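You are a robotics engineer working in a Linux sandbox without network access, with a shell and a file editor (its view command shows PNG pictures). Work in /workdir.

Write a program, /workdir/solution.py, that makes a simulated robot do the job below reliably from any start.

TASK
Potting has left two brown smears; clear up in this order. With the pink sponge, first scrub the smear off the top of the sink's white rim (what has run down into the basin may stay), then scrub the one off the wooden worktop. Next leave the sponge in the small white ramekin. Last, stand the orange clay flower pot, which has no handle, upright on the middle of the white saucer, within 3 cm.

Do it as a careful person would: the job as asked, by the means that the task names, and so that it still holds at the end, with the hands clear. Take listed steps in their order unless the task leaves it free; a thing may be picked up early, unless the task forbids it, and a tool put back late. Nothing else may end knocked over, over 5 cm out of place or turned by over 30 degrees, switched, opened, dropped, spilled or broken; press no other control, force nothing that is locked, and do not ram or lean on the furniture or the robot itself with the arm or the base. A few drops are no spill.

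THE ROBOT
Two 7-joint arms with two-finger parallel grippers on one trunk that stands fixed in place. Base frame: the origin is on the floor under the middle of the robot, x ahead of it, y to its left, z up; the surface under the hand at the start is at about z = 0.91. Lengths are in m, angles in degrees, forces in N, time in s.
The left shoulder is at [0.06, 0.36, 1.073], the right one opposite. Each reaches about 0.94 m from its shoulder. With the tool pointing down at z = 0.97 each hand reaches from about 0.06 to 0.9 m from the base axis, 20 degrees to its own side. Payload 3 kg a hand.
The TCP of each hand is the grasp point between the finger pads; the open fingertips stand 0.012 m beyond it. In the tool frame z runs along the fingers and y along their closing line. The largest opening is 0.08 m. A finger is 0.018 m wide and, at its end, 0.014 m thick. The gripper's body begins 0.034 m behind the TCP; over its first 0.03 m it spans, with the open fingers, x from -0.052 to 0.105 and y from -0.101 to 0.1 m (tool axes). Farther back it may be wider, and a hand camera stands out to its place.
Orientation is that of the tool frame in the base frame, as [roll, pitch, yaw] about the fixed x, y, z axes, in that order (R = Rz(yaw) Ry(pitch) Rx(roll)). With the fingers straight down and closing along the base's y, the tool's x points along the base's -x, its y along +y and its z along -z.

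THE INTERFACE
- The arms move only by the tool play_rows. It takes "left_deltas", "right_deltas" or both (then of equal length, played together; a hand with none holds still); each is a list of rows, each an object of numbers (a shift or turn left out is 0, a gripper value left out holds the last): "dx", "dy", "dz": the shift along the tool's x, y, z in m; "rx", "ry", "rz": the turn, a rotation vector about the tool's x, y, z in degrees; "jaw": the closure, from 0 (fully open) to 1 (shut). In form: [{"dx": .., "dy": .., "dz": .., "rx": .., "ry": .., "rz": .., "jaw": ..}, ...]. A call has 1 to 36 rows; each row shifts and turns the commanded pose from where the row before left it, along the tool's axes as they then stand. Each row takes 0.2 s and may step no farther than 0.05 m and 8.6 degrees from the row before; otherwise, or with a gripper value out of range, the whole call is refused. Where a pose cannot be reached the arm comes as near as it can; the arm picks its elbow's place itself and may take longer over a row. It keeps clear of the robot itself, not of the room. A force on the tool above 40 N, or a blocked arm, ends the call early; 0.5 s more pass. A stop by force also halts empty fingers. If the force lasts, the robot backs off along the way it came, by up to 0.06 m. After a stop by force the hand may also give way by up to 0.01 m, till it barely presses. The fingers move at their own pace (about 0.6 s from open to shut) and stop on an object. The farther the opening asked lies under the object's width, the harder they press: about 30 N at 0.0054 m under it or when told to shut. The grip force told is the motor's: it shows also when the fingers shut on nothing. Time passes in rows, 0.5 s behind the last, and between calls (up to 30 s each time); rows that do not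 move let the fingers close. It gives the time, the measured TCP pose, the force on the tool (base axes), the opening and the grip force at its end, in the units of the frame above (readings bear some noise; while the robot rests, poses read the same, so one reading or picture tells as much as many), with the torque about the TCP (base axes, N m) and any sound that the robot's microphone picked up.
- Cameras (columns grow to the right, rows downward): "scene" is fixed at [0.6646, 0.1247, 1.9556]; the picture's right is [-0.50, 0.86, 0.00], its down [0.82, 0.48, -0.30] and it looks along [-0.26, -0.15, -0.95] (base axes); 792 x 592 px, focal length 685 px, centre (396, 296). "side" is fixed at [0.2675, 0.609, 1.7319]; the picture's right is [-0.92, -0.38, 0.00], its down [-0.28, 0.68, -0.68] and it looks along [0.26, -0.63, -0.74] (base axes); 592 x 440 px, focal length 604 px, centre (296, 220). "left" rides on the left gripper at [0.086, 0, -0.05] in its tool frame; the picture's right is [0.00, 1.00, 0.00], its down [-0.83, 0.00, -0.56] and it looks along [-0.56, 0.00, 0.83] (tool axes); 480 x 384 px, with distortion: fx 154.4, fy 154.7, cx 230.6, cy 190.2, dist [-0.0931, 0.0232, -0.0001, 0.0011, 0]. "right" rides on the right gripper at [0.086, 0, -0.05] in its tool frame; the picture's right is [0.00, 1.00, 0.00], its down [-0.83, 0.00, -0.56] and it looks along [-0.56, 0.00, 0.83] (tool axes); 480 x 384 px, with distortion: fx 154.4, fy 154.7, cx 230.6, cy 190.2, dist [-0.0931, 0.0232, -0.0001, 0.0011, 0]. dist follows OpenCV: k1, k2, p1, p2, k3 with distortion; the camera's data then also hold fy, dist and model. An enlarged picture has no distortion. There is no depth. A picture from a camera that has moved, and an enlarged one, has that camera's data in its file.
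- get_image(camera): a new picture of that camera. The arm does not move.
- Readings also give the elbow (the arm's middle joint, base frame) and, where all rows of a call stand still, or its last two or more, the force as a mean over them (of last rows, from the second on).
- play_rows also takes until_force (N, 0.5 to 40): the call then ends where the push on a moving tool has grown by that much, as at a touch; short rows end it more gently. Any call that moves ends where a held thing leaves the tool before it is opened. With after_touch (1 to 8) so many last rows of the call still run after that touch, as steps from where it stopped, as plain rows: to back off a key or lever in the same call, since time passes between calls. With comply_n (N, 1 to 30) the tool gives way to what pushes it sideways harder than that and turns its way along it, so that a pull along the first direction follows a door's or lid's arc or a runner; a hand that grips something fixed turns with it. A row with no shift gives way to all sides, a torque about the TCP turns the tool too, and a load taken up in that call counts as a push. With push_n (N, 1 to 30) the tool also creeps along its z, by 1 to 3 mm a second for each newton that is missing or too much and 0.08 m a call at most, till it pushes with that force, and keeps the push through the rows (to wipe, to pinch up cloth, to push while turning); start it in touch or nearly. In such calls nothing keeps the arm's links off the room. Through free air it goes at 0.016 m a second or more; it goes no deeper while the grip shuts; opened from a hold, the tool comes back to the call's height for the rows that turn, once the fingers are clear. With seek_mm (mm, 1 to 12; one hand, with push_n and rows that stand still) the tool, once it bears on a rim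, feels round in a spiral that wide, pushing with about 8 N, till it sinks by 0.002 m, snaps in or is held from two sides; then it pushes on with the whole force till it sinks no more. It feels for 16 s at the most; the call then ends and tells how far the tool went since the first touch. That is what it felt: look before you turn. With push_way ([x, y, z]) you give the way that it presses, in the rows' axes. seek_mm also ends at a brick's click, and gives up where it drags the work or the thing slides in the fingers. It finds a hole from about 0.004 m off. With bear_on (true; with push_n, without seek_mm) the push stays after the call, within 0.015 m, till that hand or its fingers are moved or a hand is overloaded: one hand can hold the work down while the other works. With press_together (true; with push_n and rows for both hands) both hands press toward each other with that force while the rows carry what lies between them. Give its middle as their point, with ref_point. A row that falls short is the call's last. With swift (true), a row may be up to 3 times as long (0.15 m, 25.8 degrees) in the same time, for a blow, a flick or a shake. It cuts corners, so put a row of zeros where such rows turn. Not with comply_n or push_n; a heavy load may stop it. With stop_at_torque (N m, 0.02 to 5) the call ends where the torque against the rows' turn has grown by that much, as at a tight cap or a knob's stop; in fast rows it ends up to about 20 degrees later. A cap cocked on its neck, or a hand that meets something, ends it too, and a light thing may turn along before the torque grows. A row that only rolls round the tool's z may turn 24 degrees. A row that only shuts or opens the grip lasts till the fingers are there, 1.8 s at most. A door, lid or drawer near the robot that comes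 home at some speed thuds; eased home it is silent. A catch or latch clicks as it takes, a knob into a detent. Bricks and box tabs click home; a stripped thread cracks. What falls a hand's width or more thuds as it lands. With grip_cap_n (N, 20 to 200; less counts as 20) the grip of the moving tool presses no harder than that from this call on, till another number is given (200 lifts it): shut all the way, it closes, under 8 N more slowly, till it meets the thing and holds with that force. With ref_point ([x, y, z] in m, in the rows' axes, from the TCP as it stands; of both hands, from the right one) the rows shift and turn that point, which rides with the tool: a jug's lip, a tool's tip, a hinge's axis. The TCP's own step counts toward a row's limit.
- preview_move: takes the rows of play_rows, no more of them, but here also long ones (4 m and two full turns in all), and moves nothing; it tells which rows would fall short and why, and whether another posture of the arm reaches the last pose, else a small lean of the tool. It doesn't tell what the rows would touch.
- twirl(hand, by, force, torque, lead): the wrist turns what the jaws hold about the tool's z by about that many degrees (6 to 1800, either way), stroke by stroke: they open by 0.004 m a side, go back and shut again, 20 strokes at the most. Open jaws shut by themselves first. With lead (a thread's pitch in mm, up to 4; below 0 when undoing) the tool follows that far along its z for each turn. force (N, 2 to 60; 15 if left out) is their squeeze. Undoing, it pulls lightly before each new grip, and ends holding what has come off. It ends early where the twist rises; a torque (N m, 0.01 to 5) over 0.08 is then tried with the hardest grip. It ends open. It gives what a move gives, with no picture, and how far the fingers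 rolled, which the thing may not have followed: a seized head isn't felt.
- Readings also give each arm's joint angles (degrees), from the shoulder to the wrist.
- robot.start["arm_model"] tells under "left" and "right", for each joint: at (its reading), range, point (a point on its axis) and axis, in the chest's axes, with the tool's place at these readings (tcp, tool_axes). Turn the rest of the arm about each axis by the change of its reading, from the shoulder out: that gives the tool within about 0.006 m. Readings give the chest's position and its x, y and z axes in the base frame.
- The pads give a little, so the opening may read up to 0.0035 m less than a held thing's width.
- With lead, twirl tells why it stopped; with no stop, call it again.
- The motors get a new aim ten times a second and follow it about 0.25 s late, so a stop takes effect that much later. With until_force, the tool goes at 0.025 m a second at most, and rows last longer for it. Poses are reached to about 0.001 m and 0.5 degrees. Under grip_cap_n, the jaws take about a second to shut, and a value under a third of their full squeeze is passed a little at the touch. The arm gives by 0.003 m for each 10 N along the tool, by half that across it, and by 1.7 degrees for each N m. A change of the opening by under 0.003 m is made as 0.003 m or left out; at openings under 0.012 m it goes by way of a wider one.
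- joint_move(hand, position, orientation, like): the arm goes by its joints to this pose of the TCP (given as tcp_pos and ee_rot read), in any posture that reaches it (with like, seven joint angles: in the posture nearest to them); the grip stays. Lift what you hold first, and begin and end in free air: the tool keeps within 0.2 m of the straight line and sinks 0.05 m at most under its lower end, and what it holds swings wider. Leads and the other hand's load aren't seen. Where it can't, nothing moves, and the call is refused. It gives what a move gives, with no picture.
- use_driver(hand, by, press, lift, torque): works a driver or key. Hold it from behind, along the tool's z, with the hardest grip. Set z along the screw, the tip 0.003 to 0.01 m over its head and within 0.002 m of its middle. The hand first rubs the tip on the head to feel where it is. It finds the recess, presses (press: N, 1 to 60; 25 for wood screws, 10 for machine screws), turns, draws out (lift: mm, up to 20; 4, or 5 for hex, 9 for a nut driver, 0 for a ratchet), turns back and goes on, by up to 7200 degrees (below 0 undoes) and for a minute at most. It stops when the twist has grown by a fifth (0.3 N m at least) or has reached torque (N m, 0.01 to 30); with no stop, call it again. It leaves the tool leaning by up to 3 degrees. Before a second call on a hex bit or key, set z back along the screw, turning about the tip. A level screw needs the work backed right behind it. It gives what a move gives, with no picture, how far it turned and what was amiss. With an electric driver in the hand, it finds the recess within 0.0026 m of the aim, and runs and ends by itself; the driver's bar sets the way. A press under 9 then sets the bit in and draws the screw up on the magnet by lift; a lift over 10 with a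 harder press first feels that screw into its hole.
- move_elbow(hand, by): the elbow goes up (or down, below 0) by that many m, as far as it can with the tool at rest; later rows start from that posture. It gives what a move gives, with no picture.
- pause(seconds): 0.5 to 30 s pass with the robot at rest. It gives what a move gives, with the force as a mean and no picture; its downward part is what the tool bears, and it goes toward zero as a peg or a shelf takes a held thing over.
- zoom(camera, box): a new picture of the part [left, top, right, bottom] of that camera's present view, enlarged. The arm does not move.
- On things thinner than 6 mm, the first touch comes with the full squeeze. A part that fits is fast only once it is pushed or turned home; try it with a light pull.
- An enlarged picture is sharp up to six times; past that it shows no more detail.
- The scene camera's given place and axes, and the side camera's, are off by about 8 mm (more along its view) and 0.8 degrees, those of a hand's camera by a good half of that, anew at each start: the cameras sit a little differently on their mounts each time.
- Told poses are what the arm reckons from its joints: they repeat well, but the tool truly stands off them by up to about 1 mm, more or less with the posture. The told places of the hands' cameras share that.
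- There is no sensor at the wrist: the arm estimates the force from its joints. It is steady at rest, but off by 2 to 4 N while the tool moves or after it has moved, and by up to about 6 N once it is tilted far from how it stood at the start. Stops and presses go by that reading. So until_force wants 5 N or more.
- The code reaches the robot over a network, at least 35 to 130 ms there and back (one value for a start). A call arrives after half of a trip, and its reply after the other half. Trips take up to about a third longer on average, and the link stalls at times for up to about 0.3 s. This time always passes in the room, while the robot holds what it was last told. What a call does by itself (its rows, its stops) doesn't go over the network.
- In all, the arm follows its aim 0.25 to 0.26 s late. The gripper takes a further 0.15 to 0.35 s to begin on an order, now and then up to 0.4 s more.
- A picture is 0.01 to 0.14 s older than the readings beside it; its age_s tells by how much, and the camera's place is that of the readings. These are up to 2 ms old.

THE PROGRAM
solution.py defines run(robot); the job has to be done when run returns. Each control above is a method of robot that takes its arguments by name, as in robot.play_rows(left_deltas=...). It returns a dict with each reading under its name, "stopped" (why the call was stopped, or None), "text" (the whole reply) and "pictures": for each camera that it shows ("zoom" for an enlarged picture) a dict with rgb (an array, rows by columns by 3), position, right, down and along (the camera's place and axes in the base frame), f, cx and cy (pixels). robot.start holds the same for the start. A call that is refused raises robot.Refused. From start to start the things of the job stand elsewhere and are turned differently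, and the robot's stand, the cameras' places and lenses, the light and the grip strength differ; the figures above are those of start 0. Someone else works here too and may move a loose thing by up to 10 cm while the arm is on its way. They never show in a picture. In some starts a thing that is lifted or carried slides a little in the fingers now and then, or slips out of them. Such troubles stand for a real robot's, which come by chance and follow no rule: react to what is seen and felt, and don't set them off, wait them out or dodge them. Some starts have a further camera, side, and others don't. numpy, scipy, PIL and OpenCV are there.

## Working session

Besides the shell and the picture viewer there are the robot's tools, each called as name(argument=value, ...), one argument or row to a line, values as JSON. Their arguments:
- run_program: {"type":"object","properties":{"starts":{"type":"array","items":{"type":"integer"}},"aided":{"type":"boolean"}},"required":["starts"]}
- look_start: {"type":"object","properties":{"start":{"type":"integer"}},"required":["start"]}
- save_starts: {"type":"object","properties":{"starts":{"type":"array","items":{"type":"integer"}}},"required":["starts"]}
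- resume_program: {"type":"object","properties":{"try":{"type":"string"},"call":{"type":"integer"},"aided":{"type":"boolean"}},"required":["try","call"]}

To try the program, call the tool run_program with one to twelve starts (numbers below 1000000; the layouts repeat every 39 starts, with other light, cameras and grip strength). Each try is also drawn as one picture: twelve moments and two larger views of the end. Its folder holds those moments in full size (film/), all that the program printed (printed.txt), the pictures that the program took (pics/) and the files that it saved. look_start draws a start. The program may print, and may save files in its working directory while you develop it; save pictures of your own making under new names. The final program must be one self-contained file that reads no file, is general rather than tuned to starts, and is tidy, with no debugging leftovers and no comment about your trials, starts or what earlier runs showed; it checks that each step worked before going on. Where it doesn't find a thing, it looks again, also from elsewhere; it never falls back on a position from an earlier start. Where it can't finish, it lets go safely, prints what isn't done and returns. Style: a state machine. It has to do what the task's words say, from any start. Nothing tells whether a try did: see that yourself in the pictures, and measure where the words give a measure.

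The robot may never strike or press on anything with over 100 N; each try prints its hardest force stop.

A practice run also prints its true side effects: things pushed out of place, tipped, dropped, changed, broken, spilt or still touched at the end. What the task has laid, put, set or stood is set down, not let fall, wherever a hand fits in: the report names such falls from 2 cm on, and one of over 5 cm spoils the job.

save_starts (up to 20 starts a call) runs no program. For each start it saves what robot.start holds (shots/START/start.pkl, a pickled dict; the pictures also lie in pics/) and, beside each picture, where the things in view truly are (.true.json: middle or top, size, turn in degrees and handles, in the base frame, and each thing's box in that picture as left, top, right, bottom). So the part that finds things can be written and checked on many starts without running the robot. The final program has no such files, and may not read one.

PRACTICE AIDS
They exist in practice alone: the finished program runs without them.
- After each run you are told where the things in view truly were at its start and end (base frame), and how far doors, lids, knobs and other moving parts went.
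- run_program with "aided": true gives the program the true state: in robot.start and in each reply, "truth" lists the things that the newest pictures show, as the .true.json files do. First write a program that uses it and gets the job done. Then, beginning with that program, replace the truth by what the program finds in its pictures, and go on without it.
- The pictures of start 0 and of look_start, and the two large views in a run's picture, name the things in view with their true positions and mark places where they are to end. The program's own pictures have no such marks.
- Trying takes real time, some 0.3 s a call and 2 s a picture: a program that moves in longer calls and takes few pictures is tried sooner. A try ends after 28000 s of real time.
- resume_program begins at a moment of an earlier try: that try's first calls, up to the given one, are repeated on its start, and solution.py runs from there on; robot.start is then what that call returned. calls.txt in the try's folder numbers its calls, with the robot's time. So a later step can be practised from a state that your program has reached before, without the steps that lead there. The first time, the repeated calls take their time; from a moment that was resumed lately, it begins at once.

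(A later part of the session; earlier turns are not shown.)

```bash
cd /workdir; ls; ls dev dev/src; wc -l dev/src/*; cat dev/lg.sh; ls runs | tail -30
```

```text
__pycache__
dev
pics
runs
shots
solution.py
start0
view
dev:
build.sh
ds.py
e1.py
e2.py
e3.py
e4.py
e5.py
e6.py
e7.py
e8.py
ed.py
fault.py
hook.py
lg.sh
lib0.py
mkfault.py
mont.py
sp.py
src
src_015
t1.py
t10.py
t11.py
t12.py
t13.py
t14.py
t15.py
t16.py
t17.py
t18.py
t19.py
t2.py
t20.py
t21.py
t22.py
t23.py
t3.py
t4.py
t5.py
t6.py
t7.py
t8.py
t9.py
tab.py
v.py
x1.py

dev/src:
a_head.py
b_view.py
b_zcal.py
c_round.py
d_sponge.py
e_room.py
f_arm.py
g_job.py
  162 dev/src/a_head.py
  102 dev/src/b_view.py
   63 dev/src/b_zcal.py
   67 dev/src/c_round.py
   85 dev/src/d_sponge.py
  246 dev/src/e_room.py
   81 dev/src/f_arm.py
  644 dev/src/g_job.py
 1450 total
#!/bin/bash
# usage: lg.sh run_dir [from-pattern]   compact log
sed -n "/${2:-.}/,\$p" $1/log.txt | grep -v "^ *sight saucer\|^ *sight flower\|sponge (\[\|dbg take_sponge\|dbg sight" | sed 's/ elb \[[^]]*\]//; s/; the commanded pose is now the measured one//; s/^ *//; s/  */ /g' | cut -c1-190
014_start0
014_start20
014_start34
014_start5
015_start13
015_start14
015_start24
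015_start26
015_start30
015_start34
015_start5
015_start8
016_start12
016_start14
016_start17
016_start18
016_start21
016_start22
016_start23
016_start25
016_start27
016_start3
016_start30
016_start5
017_start29
017_start31
017_start32
017_start33
017_start35
017_start37
```

```bash
cd /workdir; cat dev/src/g_job.py
```

```text
# ---------------------------------------------------------------- the job

class State(Enum):
    CLEAR_THE_WAY = auto()
    SURVEY = auto()
    FIND_AGAIN = auto()
    TAKE_SPONGE = auto()
    LAY_SPONGE_DOWN = auto()
    TOPPLE_SPONGE = auto()
    SCRUB_RIM = auto()
    SCRUB_WORKTOP = auto()
    LEAVE_SPONGE = auto()
    PRESS_SPONGE_IN = auto()
    CHECK_SPONGE = auto()
    TAKE_POT = auto()
    SET_POT_ASIDE = auto()
    STAND_POT = auto()
    CHECK_POT = auto()
    RECOVER = auto()
    FINISH = auto()


class Step(Enum):
    RIM = "scrub the smear off the sink's rim"
    WORKTOP = "scrub the smear off the worktop"
    SPONGE = "leave the sponge in the ramekin"
    POT = "stand the flower pot on the saucer"


# What the hand holds: points on it in the tool frame, and the pixels that it covers in the picture.
Load = namedtuple("Load", "colour points pixels")

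LEFT_REST = pose((0.32, 0.45), 1.30, 0)
RIGHT_REST = pose((0.40, -0.20), 1.22, 0)
SURVEY_POSES = np.array([pose((0.40, -0.22), 1.21, 0), pose((0.62, -0.08), 1.21, 0), pose((0.64, -0.04), 1.19, -90),
                         pose((0.48, -0.10), 1.19, -90), pose((0.38, 0.0), 1.19, -90), pose((0.38, 0.0), 1.19, 0)])

SPONGE_GRIP_HEIGHT = 0.026  # of the TCP over what the flat sponge lies on
SPONGE_HANG = 0.029  # from the TCP down to the held sponge's underside
SPONGE_SQUEEZED = 0.024
SCRUB_HEIGHT = 0.022
LIP = WORKTOP + RAMEKIN.height
PRESSED_IN = LIP - 0.006
PRESS_OFFSET = 0.014
POT_LEANS = (22, 30)
POT_WALL = 0.0425  # radius of the middle of the wall
POT_GRIP_DEPTH = 0.011
POT_OPENING = 0.036
MOST_VISITS = 8


class Job:
    """The state machine. Each state is a method of its name that returns the next state."""

    def __init__(self, robot):
        self.robot = robot
        self.arm = Arm(robot, "right")
        self.visits = Counter()
        self.done, self.doubted = set(), set()
        self.room = self.mount = self.wood = self.scene_mount = self.scene_wood = None
        self.watched = [POT, RAMEKIN, SAUCER]
        self.sponge = self.rim_smear = self.worktop_smear = self.to_scrub = None
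        self.load = self.load_width = None
        self.grip_fit_for_work = self.pot_in_the_way = False
        self.high_end = self.pot_hold = None

    def run(self):
        state = State.CLEAR_THE_WAY
        while state is not State.FINISH:
            self.visits[state] += 1
            if self.visits[state] > MOST_VISITS * (3 if state is State.RECOVER else 1):
                print(f"giving up at {state.name}")
                break
            print(state.name)
            try:
                if self.room and state is not State.RECOVER:
                    self.watch()
                state = getattr(self, state.name.lower())()
            except (Setback, self.robot.Refused) as trouble:
                print(f"  setback: {trouble}")
                state = State.RECOVER
        self.finish()

    def next_state(self):
        """The state that the job's first open step calls for."""
        step = next((step for step in Step if step not in self.done | self.doubted), None)
        if self.to_scrub is None:
            return State.SURVEY
        if step is None:
            return State.FINISH
        if self.room.astray:
            return State.FIND_AGAIN
        if self.carried():
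            return State.SET_POT_ASIDE if self.pot_in_the_way else State.STAND_POT
        if step is Step.POT or self.pot_in_the_way:
            return State.LAY_SPONGE_DOWN if self.load else State.TAKE_POT
        if not self.load:
            return State.TAKE_SPONGE if self.high_end is None else State.CHECK_SPONGE
        if not self.grip_fit_for_work:
            return State.LAY_SPONGE_DOWN
        return {Step.RIM: State.SCRUB_RIM, Step.WORKTOP: State.SCRUB_WORKTOP, Step.SPONGE: State.LEAVE_SPONGE}[step]

    # ------------------------------------------------------------ looking

    def picture(self):
        return View(self.robot.get_image(camera="right")["pictures"]["right"], self.arm.opening)

    def glance(self):
        return self.picture().interpret(self.mount, self.wood)

    def watch(self):
        """It is a setback if the scene camera shows that a thing has left its place."""
        view = View(self.robot.get_image(camera="scene")["pictures"]["scene"]).interpret(self.scene_mount, self.scene_wood)
        for kind in self.watched:
            if not self.room.astray and kind not in self.carried() and self.room.vacated(kind, view):
                self.room.astray = kind
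                raise Setback(f"the {kind.name} has left its place")

    def look(self):
        """A new view from the hand, once the load and the things round it are checked."""
        view = self.glance()
        if self.load:
            self.check_load(view)
        self.watch()
        return view

    def check_load(self, view):
        """Note if the load has slid in the fingers; it is a setback if it has left them."""
        pixels = view.near_side(self.load.colour)
        overlap = np.sum(pixels & self.load.pixels) / max(np.sum(pixels | self.load.pixels), 1)
        self.dbg = overlap
        if self.carried():
            self.room.things[POT] = self.hanging_pot().foot[:2]
        if overlap < 0.2 or not self.arm.presses or self.arm.opening < 0.001:
            self.room.astray = POT if self.carried() else self.room.astray
            self.load = None
            raise Setback("the load has slipped out")
        if self.carried():
            self.note_hang(view)
        elif overlap < 0.87:
            self.grip_fit_for_work = False

    def view_from_above(self, target, height, unlike=()):
        """Bring the camera over a point, or as nearly as the arm reaches, at a yaw unlike the given ones, and look."""
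        options = []
        for yaw, lean, short in itertools.product(yaws_like(self.room.yaw, 30), (0, 15, 30), (0.02, 0.06, 0.10, 0.14)):
            option = pose(target, WORKTOP, yaw, lean)
            option[:3] -= tool_axes(option) @ (CAMERA[0] - short, 0, height - WORKTOP)
            options.append(option)
        options = np.array(options)
        lowest, = self.room.lowest(options, self.body(), self.room.heights(self.carried()), [0.02])
        lift = np.maximum(lowest - options[:, 2], 0)
        options[:, 2] += lift
        cameras = options[:, :3] + tool_axes(options) @ CAMERA
        cost = (3 * lift + 20 * overreach(options) + distance(cameras, target) + 0.002 * options[:, 4]
                + 0.0004 * np.abs(options[:, 3] - self.arm.pose[3]) + 0.0004 * np.abs(options[:, 3] + 60))
        for yaw in unlike:
            cost += 0.3 * (np.abs(options[:, 3] - yaw) < 50)
        self.travel(options[np.argmin(cost)])
        return self.look()

    def locate(self, kind, view=None):
        """Where a round thing is now: from the given view if that shows it, else from ever higher ones."""
        yaws = []
        for height in (None, WORKTOP + kind.height + 0.07, 1.13, 1.2):
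            if height:
                view = self.view_from_above(self.room.things[kind], height, yaws)
                yaws.append(self.arm.pose[3])
            found = view and self.room.sight(kind, [view], self.room.things[kind] if len(yaws) < 3 else None)
            if found is not None:
                self.room.things[kind] = found
                if kind is self.room.astray:
                    self.room.astray = None
                return found
        raise NotFound(kind.name)

    def locate_sponge(self):
        """Where the sponge lies now; unless it is plainly flat on the worktop, two views have to agree."""
        views, yaws = [], []
        in_basin = self.room.place(self.room.measure(self.sponge.centre)[0], 0.1)
        for target, height in ((None, 1.04), (None, 1.08), (in_basin, 1.12), (None, 1.2), (in_basin, 1.2)):
            views.append(self.view_from_above(self.sponge.centre if target is None else target, height, yaws[-1:]))
            yaws.append(self.arm.pose[3])
            alone = fit_sponge(views[-1:], self.room.floors_near)
            if alone is None:
                views.pop()
                continue
            self.sponge = fit_sponge(views[-2:], self.room.floors_near) or alone
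            if len(views) > 1 or lies_flat(self.sponge):
                return self.sponge
        raise NotFound("sponge")

    # ------------------------------------------------------------ moving

    def carried(self):
        return (POT,) if self.load and self.load.colour == "clay" else ()

    def body(self):
        hand = hand_points(self.arm.opening)
        return np.concatenate([hand, self.load.points]) if self.load else hand

    def choose(self, options, worth, body, floor, without=()):
        """The index of the best option (a row of poses) by its worth and its clearance.

        It is a setback if none keeps clear; if only the pot hinders, that has to make way.
        """
        def merit(absent):
            clearance = self.room.clearance(options, body, floor, absent).min(axis=-1)
            return np.minimum(clearance, 0.012) + worth - 3 * overreach(options).max(axis=-1)

        merits = merit(without)
        if not np.isfinite(merits.max()):
            self.pot_in_the_way |= POT not in without and np.isfinite(merit((*without, POT)).max())
            raise Setback("there is no room for the hand")
        return np.argmax(merits)

    def move(self, waypoints, step, **options):
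        """Move through the waypoints; a stop or a miss is a setback."""
        stopped = self.arm.move(waypoints, step, **options)
        if self.load and self.load.colour == "pink":
            self.sponge = self.sponge._replace(centre=self.arm.pose[:3])
        if stopped:
            raise Setback(stopped)
        if np.linalg.norm((self.arm.pose - waypoints[-1])[:3]) > 0.012:
            raise Setback("the hand did not get to its place")

    def travel(self, goal):
        """Go to the goal, or to just as far above it as keeps everything clear."""
        heights = self.room.heights(self.carried())
        if self.carried() and self.pot_in_the_way:
            under_sponge = self.room.grid.distance(self.sponge.centre) < 0.04
            heights[under_sponge] = np.maximum(heights[under_sponge], WORKTOP + self.sponge.size[2])
        if self.load:
            self.move(self.room.route(self.arm.pose, goal, self.body(), heights, 0.015, stay_low=True), 0.025)
        else:
            path = self.room.route(self.arm.pose, goal, self.body(), heights, 0.024, stay_low=False)
            self.move([*path[:-1:2], path[-1]], 0.045)

    def lower_to(self, goal):
        """Line up over the goal, then go straight down; gently, in case something is under the hand."""
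        self.move([pose(goal, self.arm.pose[2], *goal[3:]), goal], 0.004, until_force=15)

    def rise(self, by):
        self.move([raised(self.arm.pose, by)], 0.01)

    def set_down(self, surface):
        """Lower the load till it rests on the surface, and let go of it."""
        gap = self.arm.to_base(self.load.points)[:, 2].min() - surface
        if self.carried():
            resting = raised(self.arm.pose, -gap)
            self.arm.move([raised(resting, min(gap, 0.02))], 0.008)
            for _ in range(3):
                self.arm.move([raised(resting, -0.008)], 0.0015, until_force=5)
                if self.arm.pose[2] < resting[2] + 0.005:
                    break
            self.room.things[POT] = self.arm.to_base(self.load.points).mean(axis=0)[:2]
            opening = POT_OPENING
        else:
            self.arm.move([raised(self.arm.pose, -gap - 0.002)], 0.006)
            self.sponge = self.sponge._replace(centre=self.arm.to_base(self.load.points).mean(axis=0))
            opening = min(self.load_width + 0.016, FULL_OPENING)
        self.load = None
        self.arm.set_opening(opening, rows=4)
        self.rise(0.04)

    # ------------------------------------------------------------ states: getting ready

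    def clear_the_way(self):
        left = Arm(self.robot, "left")
        left.move([pose(left.pose[:2] - (0.05, 0), LEFT_REST[2], *left.pose[3:]), LEFT_REST], 0.045)
        self.arm.move([pose(self.arm.pose, max(self.arm.pose[2], 1.25), *self.arm.pose[3:])], 0.045)
        return State.SURVEY

    def survey(self):
        """Look over the worktop from all round; each further try looks from other places."""
        tries = self.visits[State.SURVEY] - 1
        views = []
        for stop in SURVEY_POSES + [*(0.04 * min(tries, 1) * heading(135 * tries)), 0.01 * tries, 0, 0]:
            self.move([stop], 0.045)
            views.append(self.picture())
        self.wood = wood_tint(views)
        self.mount = calibrate([view.interpret(np.zeros(6), self.wood) for view in views])
        room = Room([view.interpret(self.mount, self.wood) for view in views])
        for kind in (SAUCER, POT, RAMEKIN):
            found = room.sight(kind, views)
            if found is None:
                raise NotFound(kind.name)
            room.things[kind] = found
        self.sponge = fit_sponge(views[-2:], room.floors_near) or fit_sponge(views, room.floors_near)
        if self.sponge is None:
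            raise NotFound("sponge")
        self.rim_smear, _ = room.rim_smear(views, room.front, room.back - Room.LEDGE, 0.15)
        self.worktop_smear = room.worktop_smear(views)
        if len(self.rim_smear) < 10 or len(self.worktop_smear) < 30:
            raise NotFound("smear")
        flat = room.grid.distance(self.sponge.centre) < 0.055
        flat[room.grid.index(self.worktop_smear)] = True
        room.carve(views, ndimage.binary_dilation(flat, iterations=4))
        scene = View(self.robot.start["pictures"]["scene"])
        self.scene_wood = wood_tint([scene])
        self.scene_mount = room.align(scene.interpret(np.zeros(6), self.scene_wood))
        self.room = room
        self.to_scrub = {Step.RIM: self.rim_smear, Step.WORKTOP: self.worktop_smear}
        return self.next_state()

    def find_again(self):
        """Find a thing that has left its place. If it is still there, the scene camera cannot judge it."""
        kind = self.room.astray
        before = self.room.things[kind]
        if distance(self.locate(kind), before) < 0.005:
            self.watched = [other for other in self.watched if other is not kind]
        return self.next_state()

    # ------------------------------------------------------------ states: the sponge

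    def plan_sponge_grip(self, sponge):
        """The best grip: its pose, the width to grip, the opening to come with, and whether it is fit for work."""
        floor = sponge.centre[2] - sponge.size[2] / 2
        z = floor + max(SPONGE_GRIP_HEIGHT, sponge.size[2] - 0.008)
        widths = sponge.size[[1, 0]]
        openings = np.minimum(widths + (0.012 if lies_flat(sponge) else 0.022), FULL_OPENING)
        side, yaw, shift, lean = np.array([(side, *rest) for side in (0, 1) for rest in itertools.product(
            yaws_like(sponge.yaw + 90 * side, 180), (0, -0.15, 0.15, -0.3, 0.3), (0, 15, 30, -15))]).T
< truncated lines 325-372 >
...ike(yaw + across, 180))
        options = np.array(options)
        worth = space[room.grid.index(options[:, 0])] - 0.05 * distance(options[:, 0], here) - 0.00005 * np.abs(options[:, 0, 3] - here[3])
        self.travel(options[self.choose(options, worth, hand_points(FULL_OPENING), WORKTOP), 0])
        self.look()
        self.set_down(WORKTOP)
        return self.next_state()

    def topple_sponge(self):
        """Push the sponge over by its top where it stands on a narrow face."""
        sponge = self.sponge
        pushes = np.array([[pose(sponge.centre[:2] + heading(yaw) * way, WORKTOP + sponge.size[2], yaw) for way in (-0.03, 0.03)]
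                           for yaw in yaws_like(sponge.yaw + 90, 180)])
        pushes = np.concatenate([pushes, pushes[:, ::-1]])
        start, end = pushes[self.choose(pushes, 0, hand_points(0.01), WORKTOP)]
        self.arm.set_opening(0.012)
        self.travel(raised(start, 0.03))
        self.lower_to(start)
        self.move([end], 0.006)
        self.rise(0.03)
        return State.TAKE_SPONGE

    def scrub(self, state, strokes, surface):
        """Press the sponge on at the first pose and scrub through the others; further tries press harder."""
        strokes = np.array(strokes)
        strokes[:, 2] = surface + SCRUB_HEIGHT - 0.001 * min(self.visits[state] - 1, 3)
        self.travel(raised(strokes[0], 0.02))
        self.look()
        if not self.grip_fit_for_work:
            raise Setback("the sponge has slid in the fingers")
        self.lower_to(strokes[0])
        self.move(strokes[1:], 0.0125)
        self.rise(0.02)

    def judge_scrubbing(self, state, step, rest, seen):
        """Go on if the smear is seen to be gone, else note what is left of it."""
        if not len(rest) and seen > 0.9:
            self.done.add(step)
        elif self.visits[state] >= MOST_VISITS - 2:
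            self.doubted.add(step)
        elif len(rest):
            self.to_scrub[step] = rest
        return self.next_state()

    def scrub_rim(self):
        room, along = self.room, self.to_scrub[Step.RIM]
        middle, half = (along.min() + along.max()) / 2, max(np.ptp(along) / 2 + 0.008, 0.025)
        yaw, inward, short = np.array(list(itertools.product(yaws_like(room.yaw - 90, 180), (0, 0.005, 0.01, 0.015), (0, 0.02)))).T
        lanes = np.array([[pose(room.place(way, RIM_WIDTH / 2 + inward[i]), RIM + SCRUB_HEIGHT, yaw[i])
                           for way in np.linspace(middle - half, middle + half - short[i], 5)] for i in range(len(yaw))])
        lane = lanes[self.choose(lanes, -0.9 * inward - 0.5 * short - 0.00003 * np.abs(yaw + 90), self.body(), RIM)]
        self.scrub(State.SCRUB_RIM, [lane[2], *[lane[0], lane[-1]] * 5, lane[1]], RIM)
        start, end = self.rim_smear.min() - 0.035, self.rim_smear.max() + 0.035
        self.travel(pose(room.place((start + end) / 2, -0.05), RIM + 0.055, room.yaw - 90))
        return self.judge_scrubbing(State.SCRUB_RIM, Step.RIM, *room.rim_smear([self.look()], start, end, 0.06))

    def scrub_worktop(self):
        """Scrub to and fro across the sponge's length, in as many lanes as the smear needs."""
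        room, points = self.room, self.to_scrub[Step.WORKTOP]
        patches, worth = [], []
        for yaw, inset in itertools.product(yaws_like(room.yaw, 15), (0.012, 0.022)):
            axes = heading([yaw, yaw + 90])
            low, high = (points @ axes.T).min(axis=0), (points @ axes.T).max(axis=0)
            half = np.maximum((high - low) / 2 + (-inset, 0.004), (0, 0.02))
            patches.append([pose(((low + high) / 2 + half * corner) @ axes, WORKTOP + SCRUB_HEIGHT, yaw)
                            for corner in itertools.product((-1, 1), (-1, 0, 1))])
            overhang = max(room.front + 0.025 - room.measure(patches[-1])[0].min(), 0)
            worth.append(-overhang - 0.4 * inset - 0.00003 * abs(yaw - self.arm.pose[3]))
        first, last = np.split(np.array(patches[self.choose(np.array(patches), np.array(worth), self.body(), WORKTOP)]), 2)
        width = distance(first[1], last[1])
        lanes = np.linspace(first, last, int(width / 0.03 + 0.8) + 1) if width > 0.006 else [(first + last) / 2]
        self.scrub(State.SCRUB_WORKTOP, [stop for lane in lanes for stop in (lane[1], *[lane[0], lane[2]] * 4, lane[1])], WORKTOP)
        view = self.view_from_above(self.worktop_smear.mean(axis=0), WORKTOP + 0.07)
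        rest, seen = room.worktop_rest([view], self.worktop_smear)
        if len(rest) or seen < 0.99:
            other = self.view_from_above(self.worktop_smear.mean(axis=0), WORKTOP + 0.09, [self.arm.pose[3]])
            rest, seen = room.worktop_rest([view, other], self.worktop_smear)
        return self.judge_scrubbing(State.SCRUB_WORKTOP, Step.WORKTOP, rest, seen)

    def leave_sponge(self):
        """Lower the sponge into the ramekin's mouth and open there: inside, the fingers have no room to open.

        The sponge is longer than the ramekin is wide. Set a little forward, it stays up at its far end.
        """
        options = np.array([[pose(self.room.things[RAMEKIN] + way * heading(yaw), PRESSED_IN, yaw, lean) for way in (0, PRESS_OFFSET)]
                            for yaw in yaws_like(self.room.yaw, 15) for lean in (0, 8, 16)])
        worth = -0.001 * options[:, 0, 4] - 0.00003 * np.abs(options[:, 0, 3] + 75)
        yaw, lean = options[self.choose(options, worth, hand_points(0.06), WORKTOP, [RAMEKIN]), 0, 3:]
        release = LIP + FINGERTIP + 0.002
        ahead = 0.003 * heading(yaw)
        self.travel(pose(self.room.things[RAMEKIN] + ahead, release + 0.03, yaw, lean))
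        for z in (release + 0.018, release):
            spot = self.locate(RAMEKIN, self.look()) + ahead
            if not self.grip_fit_for_work or distance(spot, self.arm.pose) > 0.008:
                return self.next_state()
            self.lower_to(pose(spot, z, yaw, lean))
        found = self.room.sight(RAMEKIN, [self.glance()], self.room.things[RAMEKIN])
        if found is not None and distance(found, self.arm.pose) > 0.02:
            self.room.things[RAMEKIN] = found
            raise Setback("the ramekin has moved")
        self.load, self.high_end = None, yaw
        self.arm.set_opening(0.06, rows=5)
        self.move([raised(self.arm.pose, 0.031)], 0.005)
        return State.PRESS_SPONGE_IN

    def press_sponge_in(self):
        """Press the sponge's high end down into the ramekin with the shut fingertips."""
        self.arm.set_opening(0.0)
        aside = PRESS_OFFSET * heading(self.high_end)
        options = np.array([[pose(self.room.things[RAMEKIN] + aside, PRESSED_IN, yaw, lean)]
                            for yaw in yaws_like(self.high_end, 180) for lean in (0, 8, 16, -8)])
        worth = -0.001 * np.abs(options[:, 0, 4]) - 0.0001 * np.abs(options[:, 0, 3] - self.arm.pose[3])
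        press = options[self.choose(options, worth, self.body(), WORKTOP, [RAMEKIN]), 0]
        self.travel(raised(press, 0.05))
        press[:2] = self.locate(RAMEKIN, self.look()) + aside
        if distance(press, self.arm.pose) < 0.008:
            self.lower_to(raised(press, 0.03))
            self.move([press], 0.003)
            self.move([raised(press, 0.05)], 0.008)
        return State.CHECK_SPONGE

    def check_sponge(self):
        """See from above that the sponge lies in the ramekin, and whether an end of it stands out."""
        view = self.view_from_above(self.room.things[RAMEKIN], LIP + 0.07)
        centre = self.locate(RAMEKIN, view)
        seen = outline(view, "pink")
        if seen is None or distance(view.on_plane(seen.slopes, LIP).mean(axis=0), centre) > 0.02:
            self.high_end = None
            return State.TAKE_SPONGE
        edge = view.on_plane(seen.slopes, LIP) - centre
        farthest = edge[np.argmax(np.linalg.norm(edge, axis=1))]
        self.dbg = np.linalg.norm(farthest)
        if np.linalg.norm(farthest) > RAMEKIN.radius and self.visits[State.PRESS_SPONGE_IN] < 3:
            self.high_end += 180 * (farthest @ heading(self.high_end) < 0)
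            return State.PRESS_SPONGE_IN
        self.done.add(Step.SPONGE)
        return self.next_state()

    # ------------------------------------------------------------ states: the pot

    def pot_grips(self, centre, side, lean):
        """Poses that pinch the wall on one side of a pot standing at `centre`, and what each is worth."""
        z = self.room.base(POT, centre) + POT.height - POT_GRIP_DEPTH
        grips = np.array([pose(centre + side * POT_WALL * heading(yaw + 90), z, yaw, lean) for yaw in yaws_like(0, 10)])
        clearance = self.room.clearance(grips, hand_points(POT_OPENING), WORKTOP, without=[POT])
        return grips, clearance - 3 * overreach(grips) - 0.2 * overreach(grips, spare=0.04) - 0.00002 * np.abs(grips[:, 3] - 20)

    def place_for_pot(self):
        """Where the pot is to go: on the saucer, or aside, away from the work that is still to do."""
        room = self.room
        if not self.pot_in_the_way:
            return room.things[SAUCER]
        work = [room.things[RAMEKIN], self.sponge.centre, *(points.mean(axis=0) for points in self.dirt())]
        apart = np.min([room.grid.distance(point) for point in work], axis=0)
        space = room.space([*self.dirt(), sponge_points(*self.sponge[:3])], without=[POT])
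        worth = 4 * np.minimum(space, POT.radius + 0.02) + np.minimum(apart, 0.15) - 0.1 * room.grid.distance(room.things[POT])
        return room.best_spots(worth, 1)[0]

    def take_pot(self):
        self.arm.set_opening(POT_OPENING)
        centre = self.locate(POT)
        if distance(centre, self.room.things[SAUCER]) < 0.015 and not self.pot_in_the_way:
            return State.CHECK_POT
        plans, place = [], self.place_for_pot()
        for side, lean in itertools.product((1, -1), POT_LEANS):
            grips, worth = self.pot_grips(centre, side, lean)
            there, worth_there = self.pot_grips(place, side, lean)
            worth -= 0.00003 * np.abs(grips[:, 3] - there[np.argmax(worth_there), 3])
            plans.append((worth.max() + worth_there.max() + 0.002 * side - 0.0001 * lean, (side, lean), grips[np.argmax(worth)]))
        worth, self.pot_hold, grip = max(plans, key=lambda plan: plan[0])
        if not np.isfinite(worth):
            raise Setback("there is no room to take the pot")
        self.travel(raised(grip, 0.05))
        foot = at_height(centre, self.room.base(POT, centre))
        for stage in (raised(grip, 0.032), grip):
            self.lower_to(stage)
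            seen = fit_pot(self.look(), foot, np.zeros(2))
            self.dbg = seen and (seen.foot - foot, seen[1:])
            if seen is None or distance(seen.foot, foot) > 0.01 or seen.misfit > 2.5:
                raise Setback("the pot is no longer where it was")
        self.arm.set_opening(0.0, rows=3)
        self.load = Load("clay", self.arm.to_tool(pot_points(foot, np.zeros(2))), None)
        self.rise(0.014)
        if not 0.001 < self.arm.opening < 0.016:
            self.load = None
            raise Setback("the fingers did not get the pot's wall")
        self.note_hang(self.glance())
        return self.next_state()

    def hanging_pot(self):
        """The held pot as it was last seen to hang."""
        foot, _, lip = self.arm.to_base(self.load.points).reshape(3, -1, 3).mean(axis=1)
        return Pot(foot, np.cross((0, 0, 1), lip - foot)[:2] / POT.height, 0.0)

    def note_hang(self, view):
        """Take note of how the pot hangs in the fingers."""
        pot = self.hanging_pot()
        pot = fit_pot(view, pot.foot, pot.tilt) or pot
        self.dbg = (self.arm.to_tool(pot.foot), np.degrees(pot.tilt), pot.misfit)
        self.load = Load("clay", self.arm.to_tool(pot_points(pot.foot, pot.tilt)), view.near_side("clay"))

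    def carry_pot_to(self, place):
        grips, worth = self.pot_grips(place, *self.pot_hold)
        if not np.isfinite(worth.max()):
            raise Setback("there is no room to stand the pot")
        self.travel(grips[np.argmax(worth - 0.00003 * np.abs(grips[:, 3] - self.arm.pose[3]))])

    def set_pot_aside(self):
        self.carry_pot_to(self.place_for_pot())
        self.look()
        self.set_down(WORKTOP)
        self.pot_in_the_way = False
        self.locate(POT)
        return self.next_state()

    def stand_pot(self):
        saucer = self.room.things[SAUCER]
        self.carry_pot_to(saucer)
        for gap in (0.012, 0.008):
            centre, foot = self.locate(SAUCER, self.look()), self.hanging_pot().foot
            if distance(centre, saucer) > 0.012 or distance(centre, foot) > 0.03:
                return State.STAND_POT
            lowest = self.arm.to_base(self.load.points)[:, 2].min()
            self.lower_to(self.arm.pose + [*(centre - foot[:2]), WORKTOP + FLOOR_THICKNESS + gap - lowest, 0, 0])
        if distance(self.locate(SAUCER, self.look()), self.hanging_pot().foot) > 0.012:
            return State.STAND_POT
        self.set_down(WORKTOP + FLOOR_THICKNESS)
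        return State.CHECK_POT

    def check_pot(self):
        view = self.view_from_above(self.room.things[SAUCER], WORKTOP + 0.2)
        off = distance(self.locate(SAUCER, view), self.locate(POT, view))
        print(f"  the pot stands {1000 * off:.0f} mm off the saucer's middle")
        if off < 0.016:
            self.done.add(Step.POT)
        return self.next_state()

    # ------------------------------------------------------------ states: trouble and the end

    def recover(self):
        """Take stock after a setback: what is still in the hand, and what is still to do."""
        if self.room:
            self.arm.move([raised(self.arm.pose, 0.01 if self.load else 0.035)], 0.01)
        if self.load:
            self.look()
        return self.next_state()

    def finish(self):
        """Put down whatever is held, take the hand clear, and tell what is not done."""
        try:
            if self.load:
                space = np.minimum(self.room.space(without=self.carried()), 0.1)
                spot, = self.room.best_spots(space - 0.1 * self.room.grid.distance(self.arm.pose), 1)
                self.travel(pose(spot, WORKTOP, *self.arm.pose[3:]))
                self.set_down(WORKTOP)
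            if self.room:
                self.travel(RIGHT_REST)
        except (Setback, self.robot.Refused) as trouble:
            print(f"  setback: {trouble}")
            if self.load:
                self.set_down(float(self.room.floors_near(self.arm.pose).max()))
            self.arm.move([pose(self.arm.pose, RIGHT_REST[2], *self.arm.pose[3:])], 0.02)
        for step in Step:
            print(("done: " if step in self.done else "NOT DONE: ") + step.value)


def lies_flat(sponge):
    """Whether the sponge lies on the worktop on its broad face."""
    return abs(sponge.centre[2] - WORKTOP - SPONGE[2] / 2) < 0.002 and sponge.misfit < 1.8


def run(robot):
    Job(robot).run()
```

```bash
cd /workdir; sed -n 320,376p dev/src/g_job.py; cat dev/src/a_head.py
```

```text
        z = floor + max(SPONGE_GRIP_HEIGHT, sponge.size[2] - 0.008)
        widths = sponge.size[[1, 0]]
        openings = np.minimum(widths + (0.012 if lies_flat(sponge) else 0.022), FULL_OPENING)
        side, yaw, shift, lean = np.array([(side, *rest) for side in (0, 1) for rest in itertools.product(
            yaws_like(sponge.yaw + 90 * side, 180), (0, -0.15, 0.15, -0.3, 0.3), (0, 15, 30, -15))]).T
        side = side.astype(int)
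        grips = np.column_stack([at_height(sponge.centre[:2] + heading(yaw) * (shift * sponge.size[side])[:, None], z), yaw, lean])
        hands = np.array([hand_points(opening) for opening in openings])[side, None]
        square = lies_flat(sponge) & (side == 0) & (shift == 0) & (lean == 0)
        worth = 0.01 * square - 0.01 * np.abs(shift) - 0.0001 * np.abs(lean) - 0.00003 * np.abs(yaw + 60)
        best = self.choose(grips[:, None], worth, hands, floor)
        return grips[best], widths[side[best]], openings[side[best]], square[best]

    def take_sponge(self):
        sponge = self.locate_sponge()
        if sponge.size[2] > SPONGE[2] and self.room.space()[self.room.grid.index(sponge.centre)] > 0.04:
            return State.TOPPLE_SPONGE
        grip, width, opening, for_work = self.plan_sponge_grip(sponge)
        self.arm.set_opening(opening)
        self.travel(raised(grip, 0.03))
        for stage in (raised(grip, 0.03), grip):
            self.lower_to(stage)
            seen = outline(self.look(), "pink")
            gaps = seen and outline_gaps([seen], sponge_points(*sponge[:3]))
            self.dbg = gaps
            if seen is None or len(gaps) and np.median(np.abs(gaps)) > 3 + 2 * sponge.misfit:
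                raise Setback("the sponge is no longer where it was")
        self.arm.set_opening(SPONGE_SQUEEZED if for_work else 0.75 * width, rows=2)
        lying = sponge_points(*sponge[:3])
        points = self.arm.to_tool(np.concatenate([lying, lying - (0, 0, SPONGE_HANG - SPONGE_GRIP_HEIGHT)]))
        self.rise(0.014)
        pixels = self.glance().near_side("pink")
        if not self.arm.presses or pixels.sum() < 500:
            raise Setback("the fingers did not get the sponge")
        self.load, self.load_width, self.grip_fit_for_work = Load("pink", points, pixels), width, for_work
        return self.next_state()

    def dirt(self):
        """The smears that are still there, each as points in the floor plane."""
        places = {Step.RIM: self.room.place(self.rim_smear, RIM_WIDTH / 2), Step.WORKTOP: self.worktop_smear}
        return [points for step, points in places.items() if step not in self.done]

    def lay_sponge_down(self):
        """Lay the sponge where there is room to take it anew, squarely and by its width."""
        room, here = self.room, self.arm.pose
        space = np.minimum(room.space(self.dirt()), 0.06)
        if self.pot_in_the_way:
            space += 0.5 * np.minimum(room.grid.distance(room.things[POT]), 0.14)
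        across = 0 if self.load_width < SPONGE[0] else 90
        options = []
        for spot, yaw in itertools.product(room.best_spots(space - 0.1 * room.grid.distance(here)), yaws_like(here[3], 15)):
            laying = pose(spot, WORKTOP + SPONGE_GRIP_HEIGHT, yaw, here[4])
            options.extend([laying, pose(spot, laying[2], again)] for again in yaws_like(yaw + across, 180))
        options = np.array(options)
        worth = space[room.grid.index(options[:, 0])] - 0.05 * distance(options[:, 0], here) - 0.00005 * np.abs(options[:, 0, 3] - here[3])
        self.travel(options[self.choose(options, worth, hand_points(FULL_OPENING), WORKTOP), 0])
        self.look()
"""Scrub two smears off with the sponge, leave it in the ramekin, stand the flower pot on the saucer.

The right arm does the job and sees it through its hand camera; the left arm only moves aside.
The scene camera tells when someone has moved a thing.
The job itself is the state machine `Job` at the end of this file.
"""
import itertools
import re
from collections import Counter, namedtuple
from enum import Enum, auto

import cv2
import numpy as np
from scipy import ndimage
from scipy.optimize import least_squares
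from scipy.spatial.transform import Rotation

# The room and the things (m).
WORKTOP = 0.91
RIM = WORKTOP + 0.02
BASIN = WORKTOP - 0.11
RIM_WIDTH = 0.03
WORKTOP_DEPTH = 0.615
SPONGE = np.array([0.066, 0.046, 0.025])
FLOOR_THICKNESS = 0.009  # of the saucer and of the ramekin

# A round thing is known by its colour and by the step round its lip: `edge` is the radius of that
# step, and `contrast` the mix of log red, green and blue that rises there on the way outward.
Round = namedtuple("Round", "name radius height colour edge contrast")
SAUCER = Round("saucer", 0.070, 0.020, "white", 0.0712, (0.4, 0, -1))
POT = Round("flower pot", 0.045, 0.080, "clay", 0.040, (0, 1, 0))
RAMEKIN = Round("ramekin", 0.042, 0.045, "white", 0.0425, (0.6, 0, -1))
POT_FOOT = 0.040  # radius

# The robot (m, degrees).
SHOULDER = np.array([0.06, -0.36, 1.073])
WRIST_BEHIND_TCP = 0.207
WRIST_OFF_AXIS = 0.088
WRIST_REACH = (0.24, 0.70)  # from the shoulder
YAW_RANGE = (-110, 170)
CAMERA = np.array([0.086, 0.0, -0.05])
FULL_OPENING = 0.08
FINGERTIP = 0.012


class Setback(Exception):
    """Something went otherwise than planned; the job can go on from a fresh look."""


class NotFound(Setback):
    """Something does not show in the pictures."""

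    def __str__(self):
        return f"the {self.args[0]} was not found"


# ---------------------------------------------------------------- geometry

def heading(degrees):
    """Unit vector(s) in the floor plane."""
    angle = np.radians(degrees)
    return np.stack([np.cos(angle), np.sin(angle)], -1)


def at_height(xy, z):
    xy = np.asarray(xy, float)[..., :2]
    return np.concatenate([xy, np.full(xy.shape[:-1] + (1,), z)], -1)


def distance(a, b):
    """In the floor plane."""
    return np.linalg.norm(np.asarray(a)[..., :2] - np.asarray(b)[..., :2], axis=-1)


def pose(xy, z, yaw, lean=0.0):
    """A pose of the hand: its camera faces toward `yaw`, its wrist leans back from there by `lean`."""
    return np.array([xy[0], xy[1], z, yaw, lean], float)


def raised(hand_pose, by):
    return hand_pose + [0, 0, by, 0, 0]


def tool_axes(poses):
    angles = np.stack([poses[..., 3], 180 - poses[..., 4]], -1)
    return Rotation.from_euler("ZY", angles.reshape(-1, 2), degrees=True).as_matrix().reshape(poses.shape[:-1] + (3, 3))


def yaws_like(yaw, period):
    """The yaws within the wrist's range that differ from this one by whole periods."""
    return np.arange(YAW_RANGE[0] + (yaw - YAW_RANGE[0]) % period, YAW_RANGE[1], period)


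def overreach(poses, spare=0.0):
    """By how much the poses lie outside the arm's easy reach, if that ends `spare` short."""
    way, axis = poses[..., :3] - SHOULDER, tool_axes(poses)[..., 2]
    reach = np.hypot(np.sum(way * axis, -1) - WRIST_BEHIND_TCP, np.linalg.norm(np.cross(way, axis), axis=-1) - WRIST_OFF_AXIS)
    return np.abs(reach - np.clip(reach, WRIST_REACH[0], WRIST_REACH[1] - spare))


def corners(low, high):
    return np.array(list(itertools.product(*zip(low, high))), float)


def box_surface(low, high, spacing):
    counts = np.ceil(np.subtract(high, low) / spacing).astype(int) + 1
    points = np.array(list(itertools.product(*map(np.linspace, low, high, counts))))
    return points[np.any((points == low) | (points == high), axis=1)]


def finger_boxes(opening):
    boxes = []
    for side in (1, -1):
        for half_width, thickness, z0, z1 in ((0.009, 0.014, -0.004, FINGERTIP), (0.0105, 0.026, -0.034, -0.004)):
            y0, y1 = sorted((side * opening / 2, side * (opening / 2 + thickness)))
            boxes.append(((-half_width, y0, z0), (half_width, y1, z1)))
    return boxes


def hand_points(opening):
    """Points on the fingers, the body, the camera and the wrist, in the tool frame."""
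    body = (((-0.031, -0.102, -0.07), (0.031, 0.102, -0.034)), ((-0.052, -0.02, -0.08), (-0.028, 0.02, -0.044)),
            ((0.03, -0.014, -0.081), (0.105, 0.014, -0.045)), ((-0.06, -0.06, -0.15), (0.06, 0.06, -0.12)))
    return np.concatenate([box_surface(*box, 0.016) for box in finger_boxes(opening)]
                          + [box_surface(*box, 0.03) for box in body])


class Grid:
    """A raster over the floor plane; rows run along x, columns along y."""

    def __init__(self, low, high, cell):
        self.low, self.cell = np.array(low, float), cell
        self.x, self.y = np.meshgrid(*(np.arange(a, b, cell) for a, b in zip(low, high)), indexing="ij")
        self.xy = np.stack([self.x, self.y], -1)

    @classmethod
    def around(cls, centre, reach, cell):
        return cls(np.subtract(centre[:2], reach), np.add(centre[:2], reach), cell)

    def at(self, z):
        return at_height(self.xy, z)

    def distance(self, centre):
        return np.hypot(self.x - centre[0], self.y - centre[1])

    def index(self, xy):
        cells = np.rint((np.asarray(xy)[..., :2] - self.low) / self.cell).astype(int)
        return tuple(np.moveaxis(np.clip(cells, 0, np.array(self.x.shape) - 1), -1, 0))

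    def disc(self, diameter):
        steps = np.arange(-round(diameter / 2 / self.cell), round(diameter / 2 / self.cell) + 1)
        return (np.hypot(steps, steps[:, None]) < steps[-1] + 0.45).astype(np.uint8)

    def opened(self, mask, diameter):
        """The mask without its parts that are narrower than `diameter`."""
        return cv2.morphologyEx(mask.astype(np.uint8), cv2.MORPH_OPEN, self.disc(diameter)) > 0


def largest_patch(mask):
    labels, count = ndimage.label(mask, np.ones((3, 3)))
    return labels == 1 + np.argmax(np.bincount(labels.ravel())[1:]) if count else mask
```

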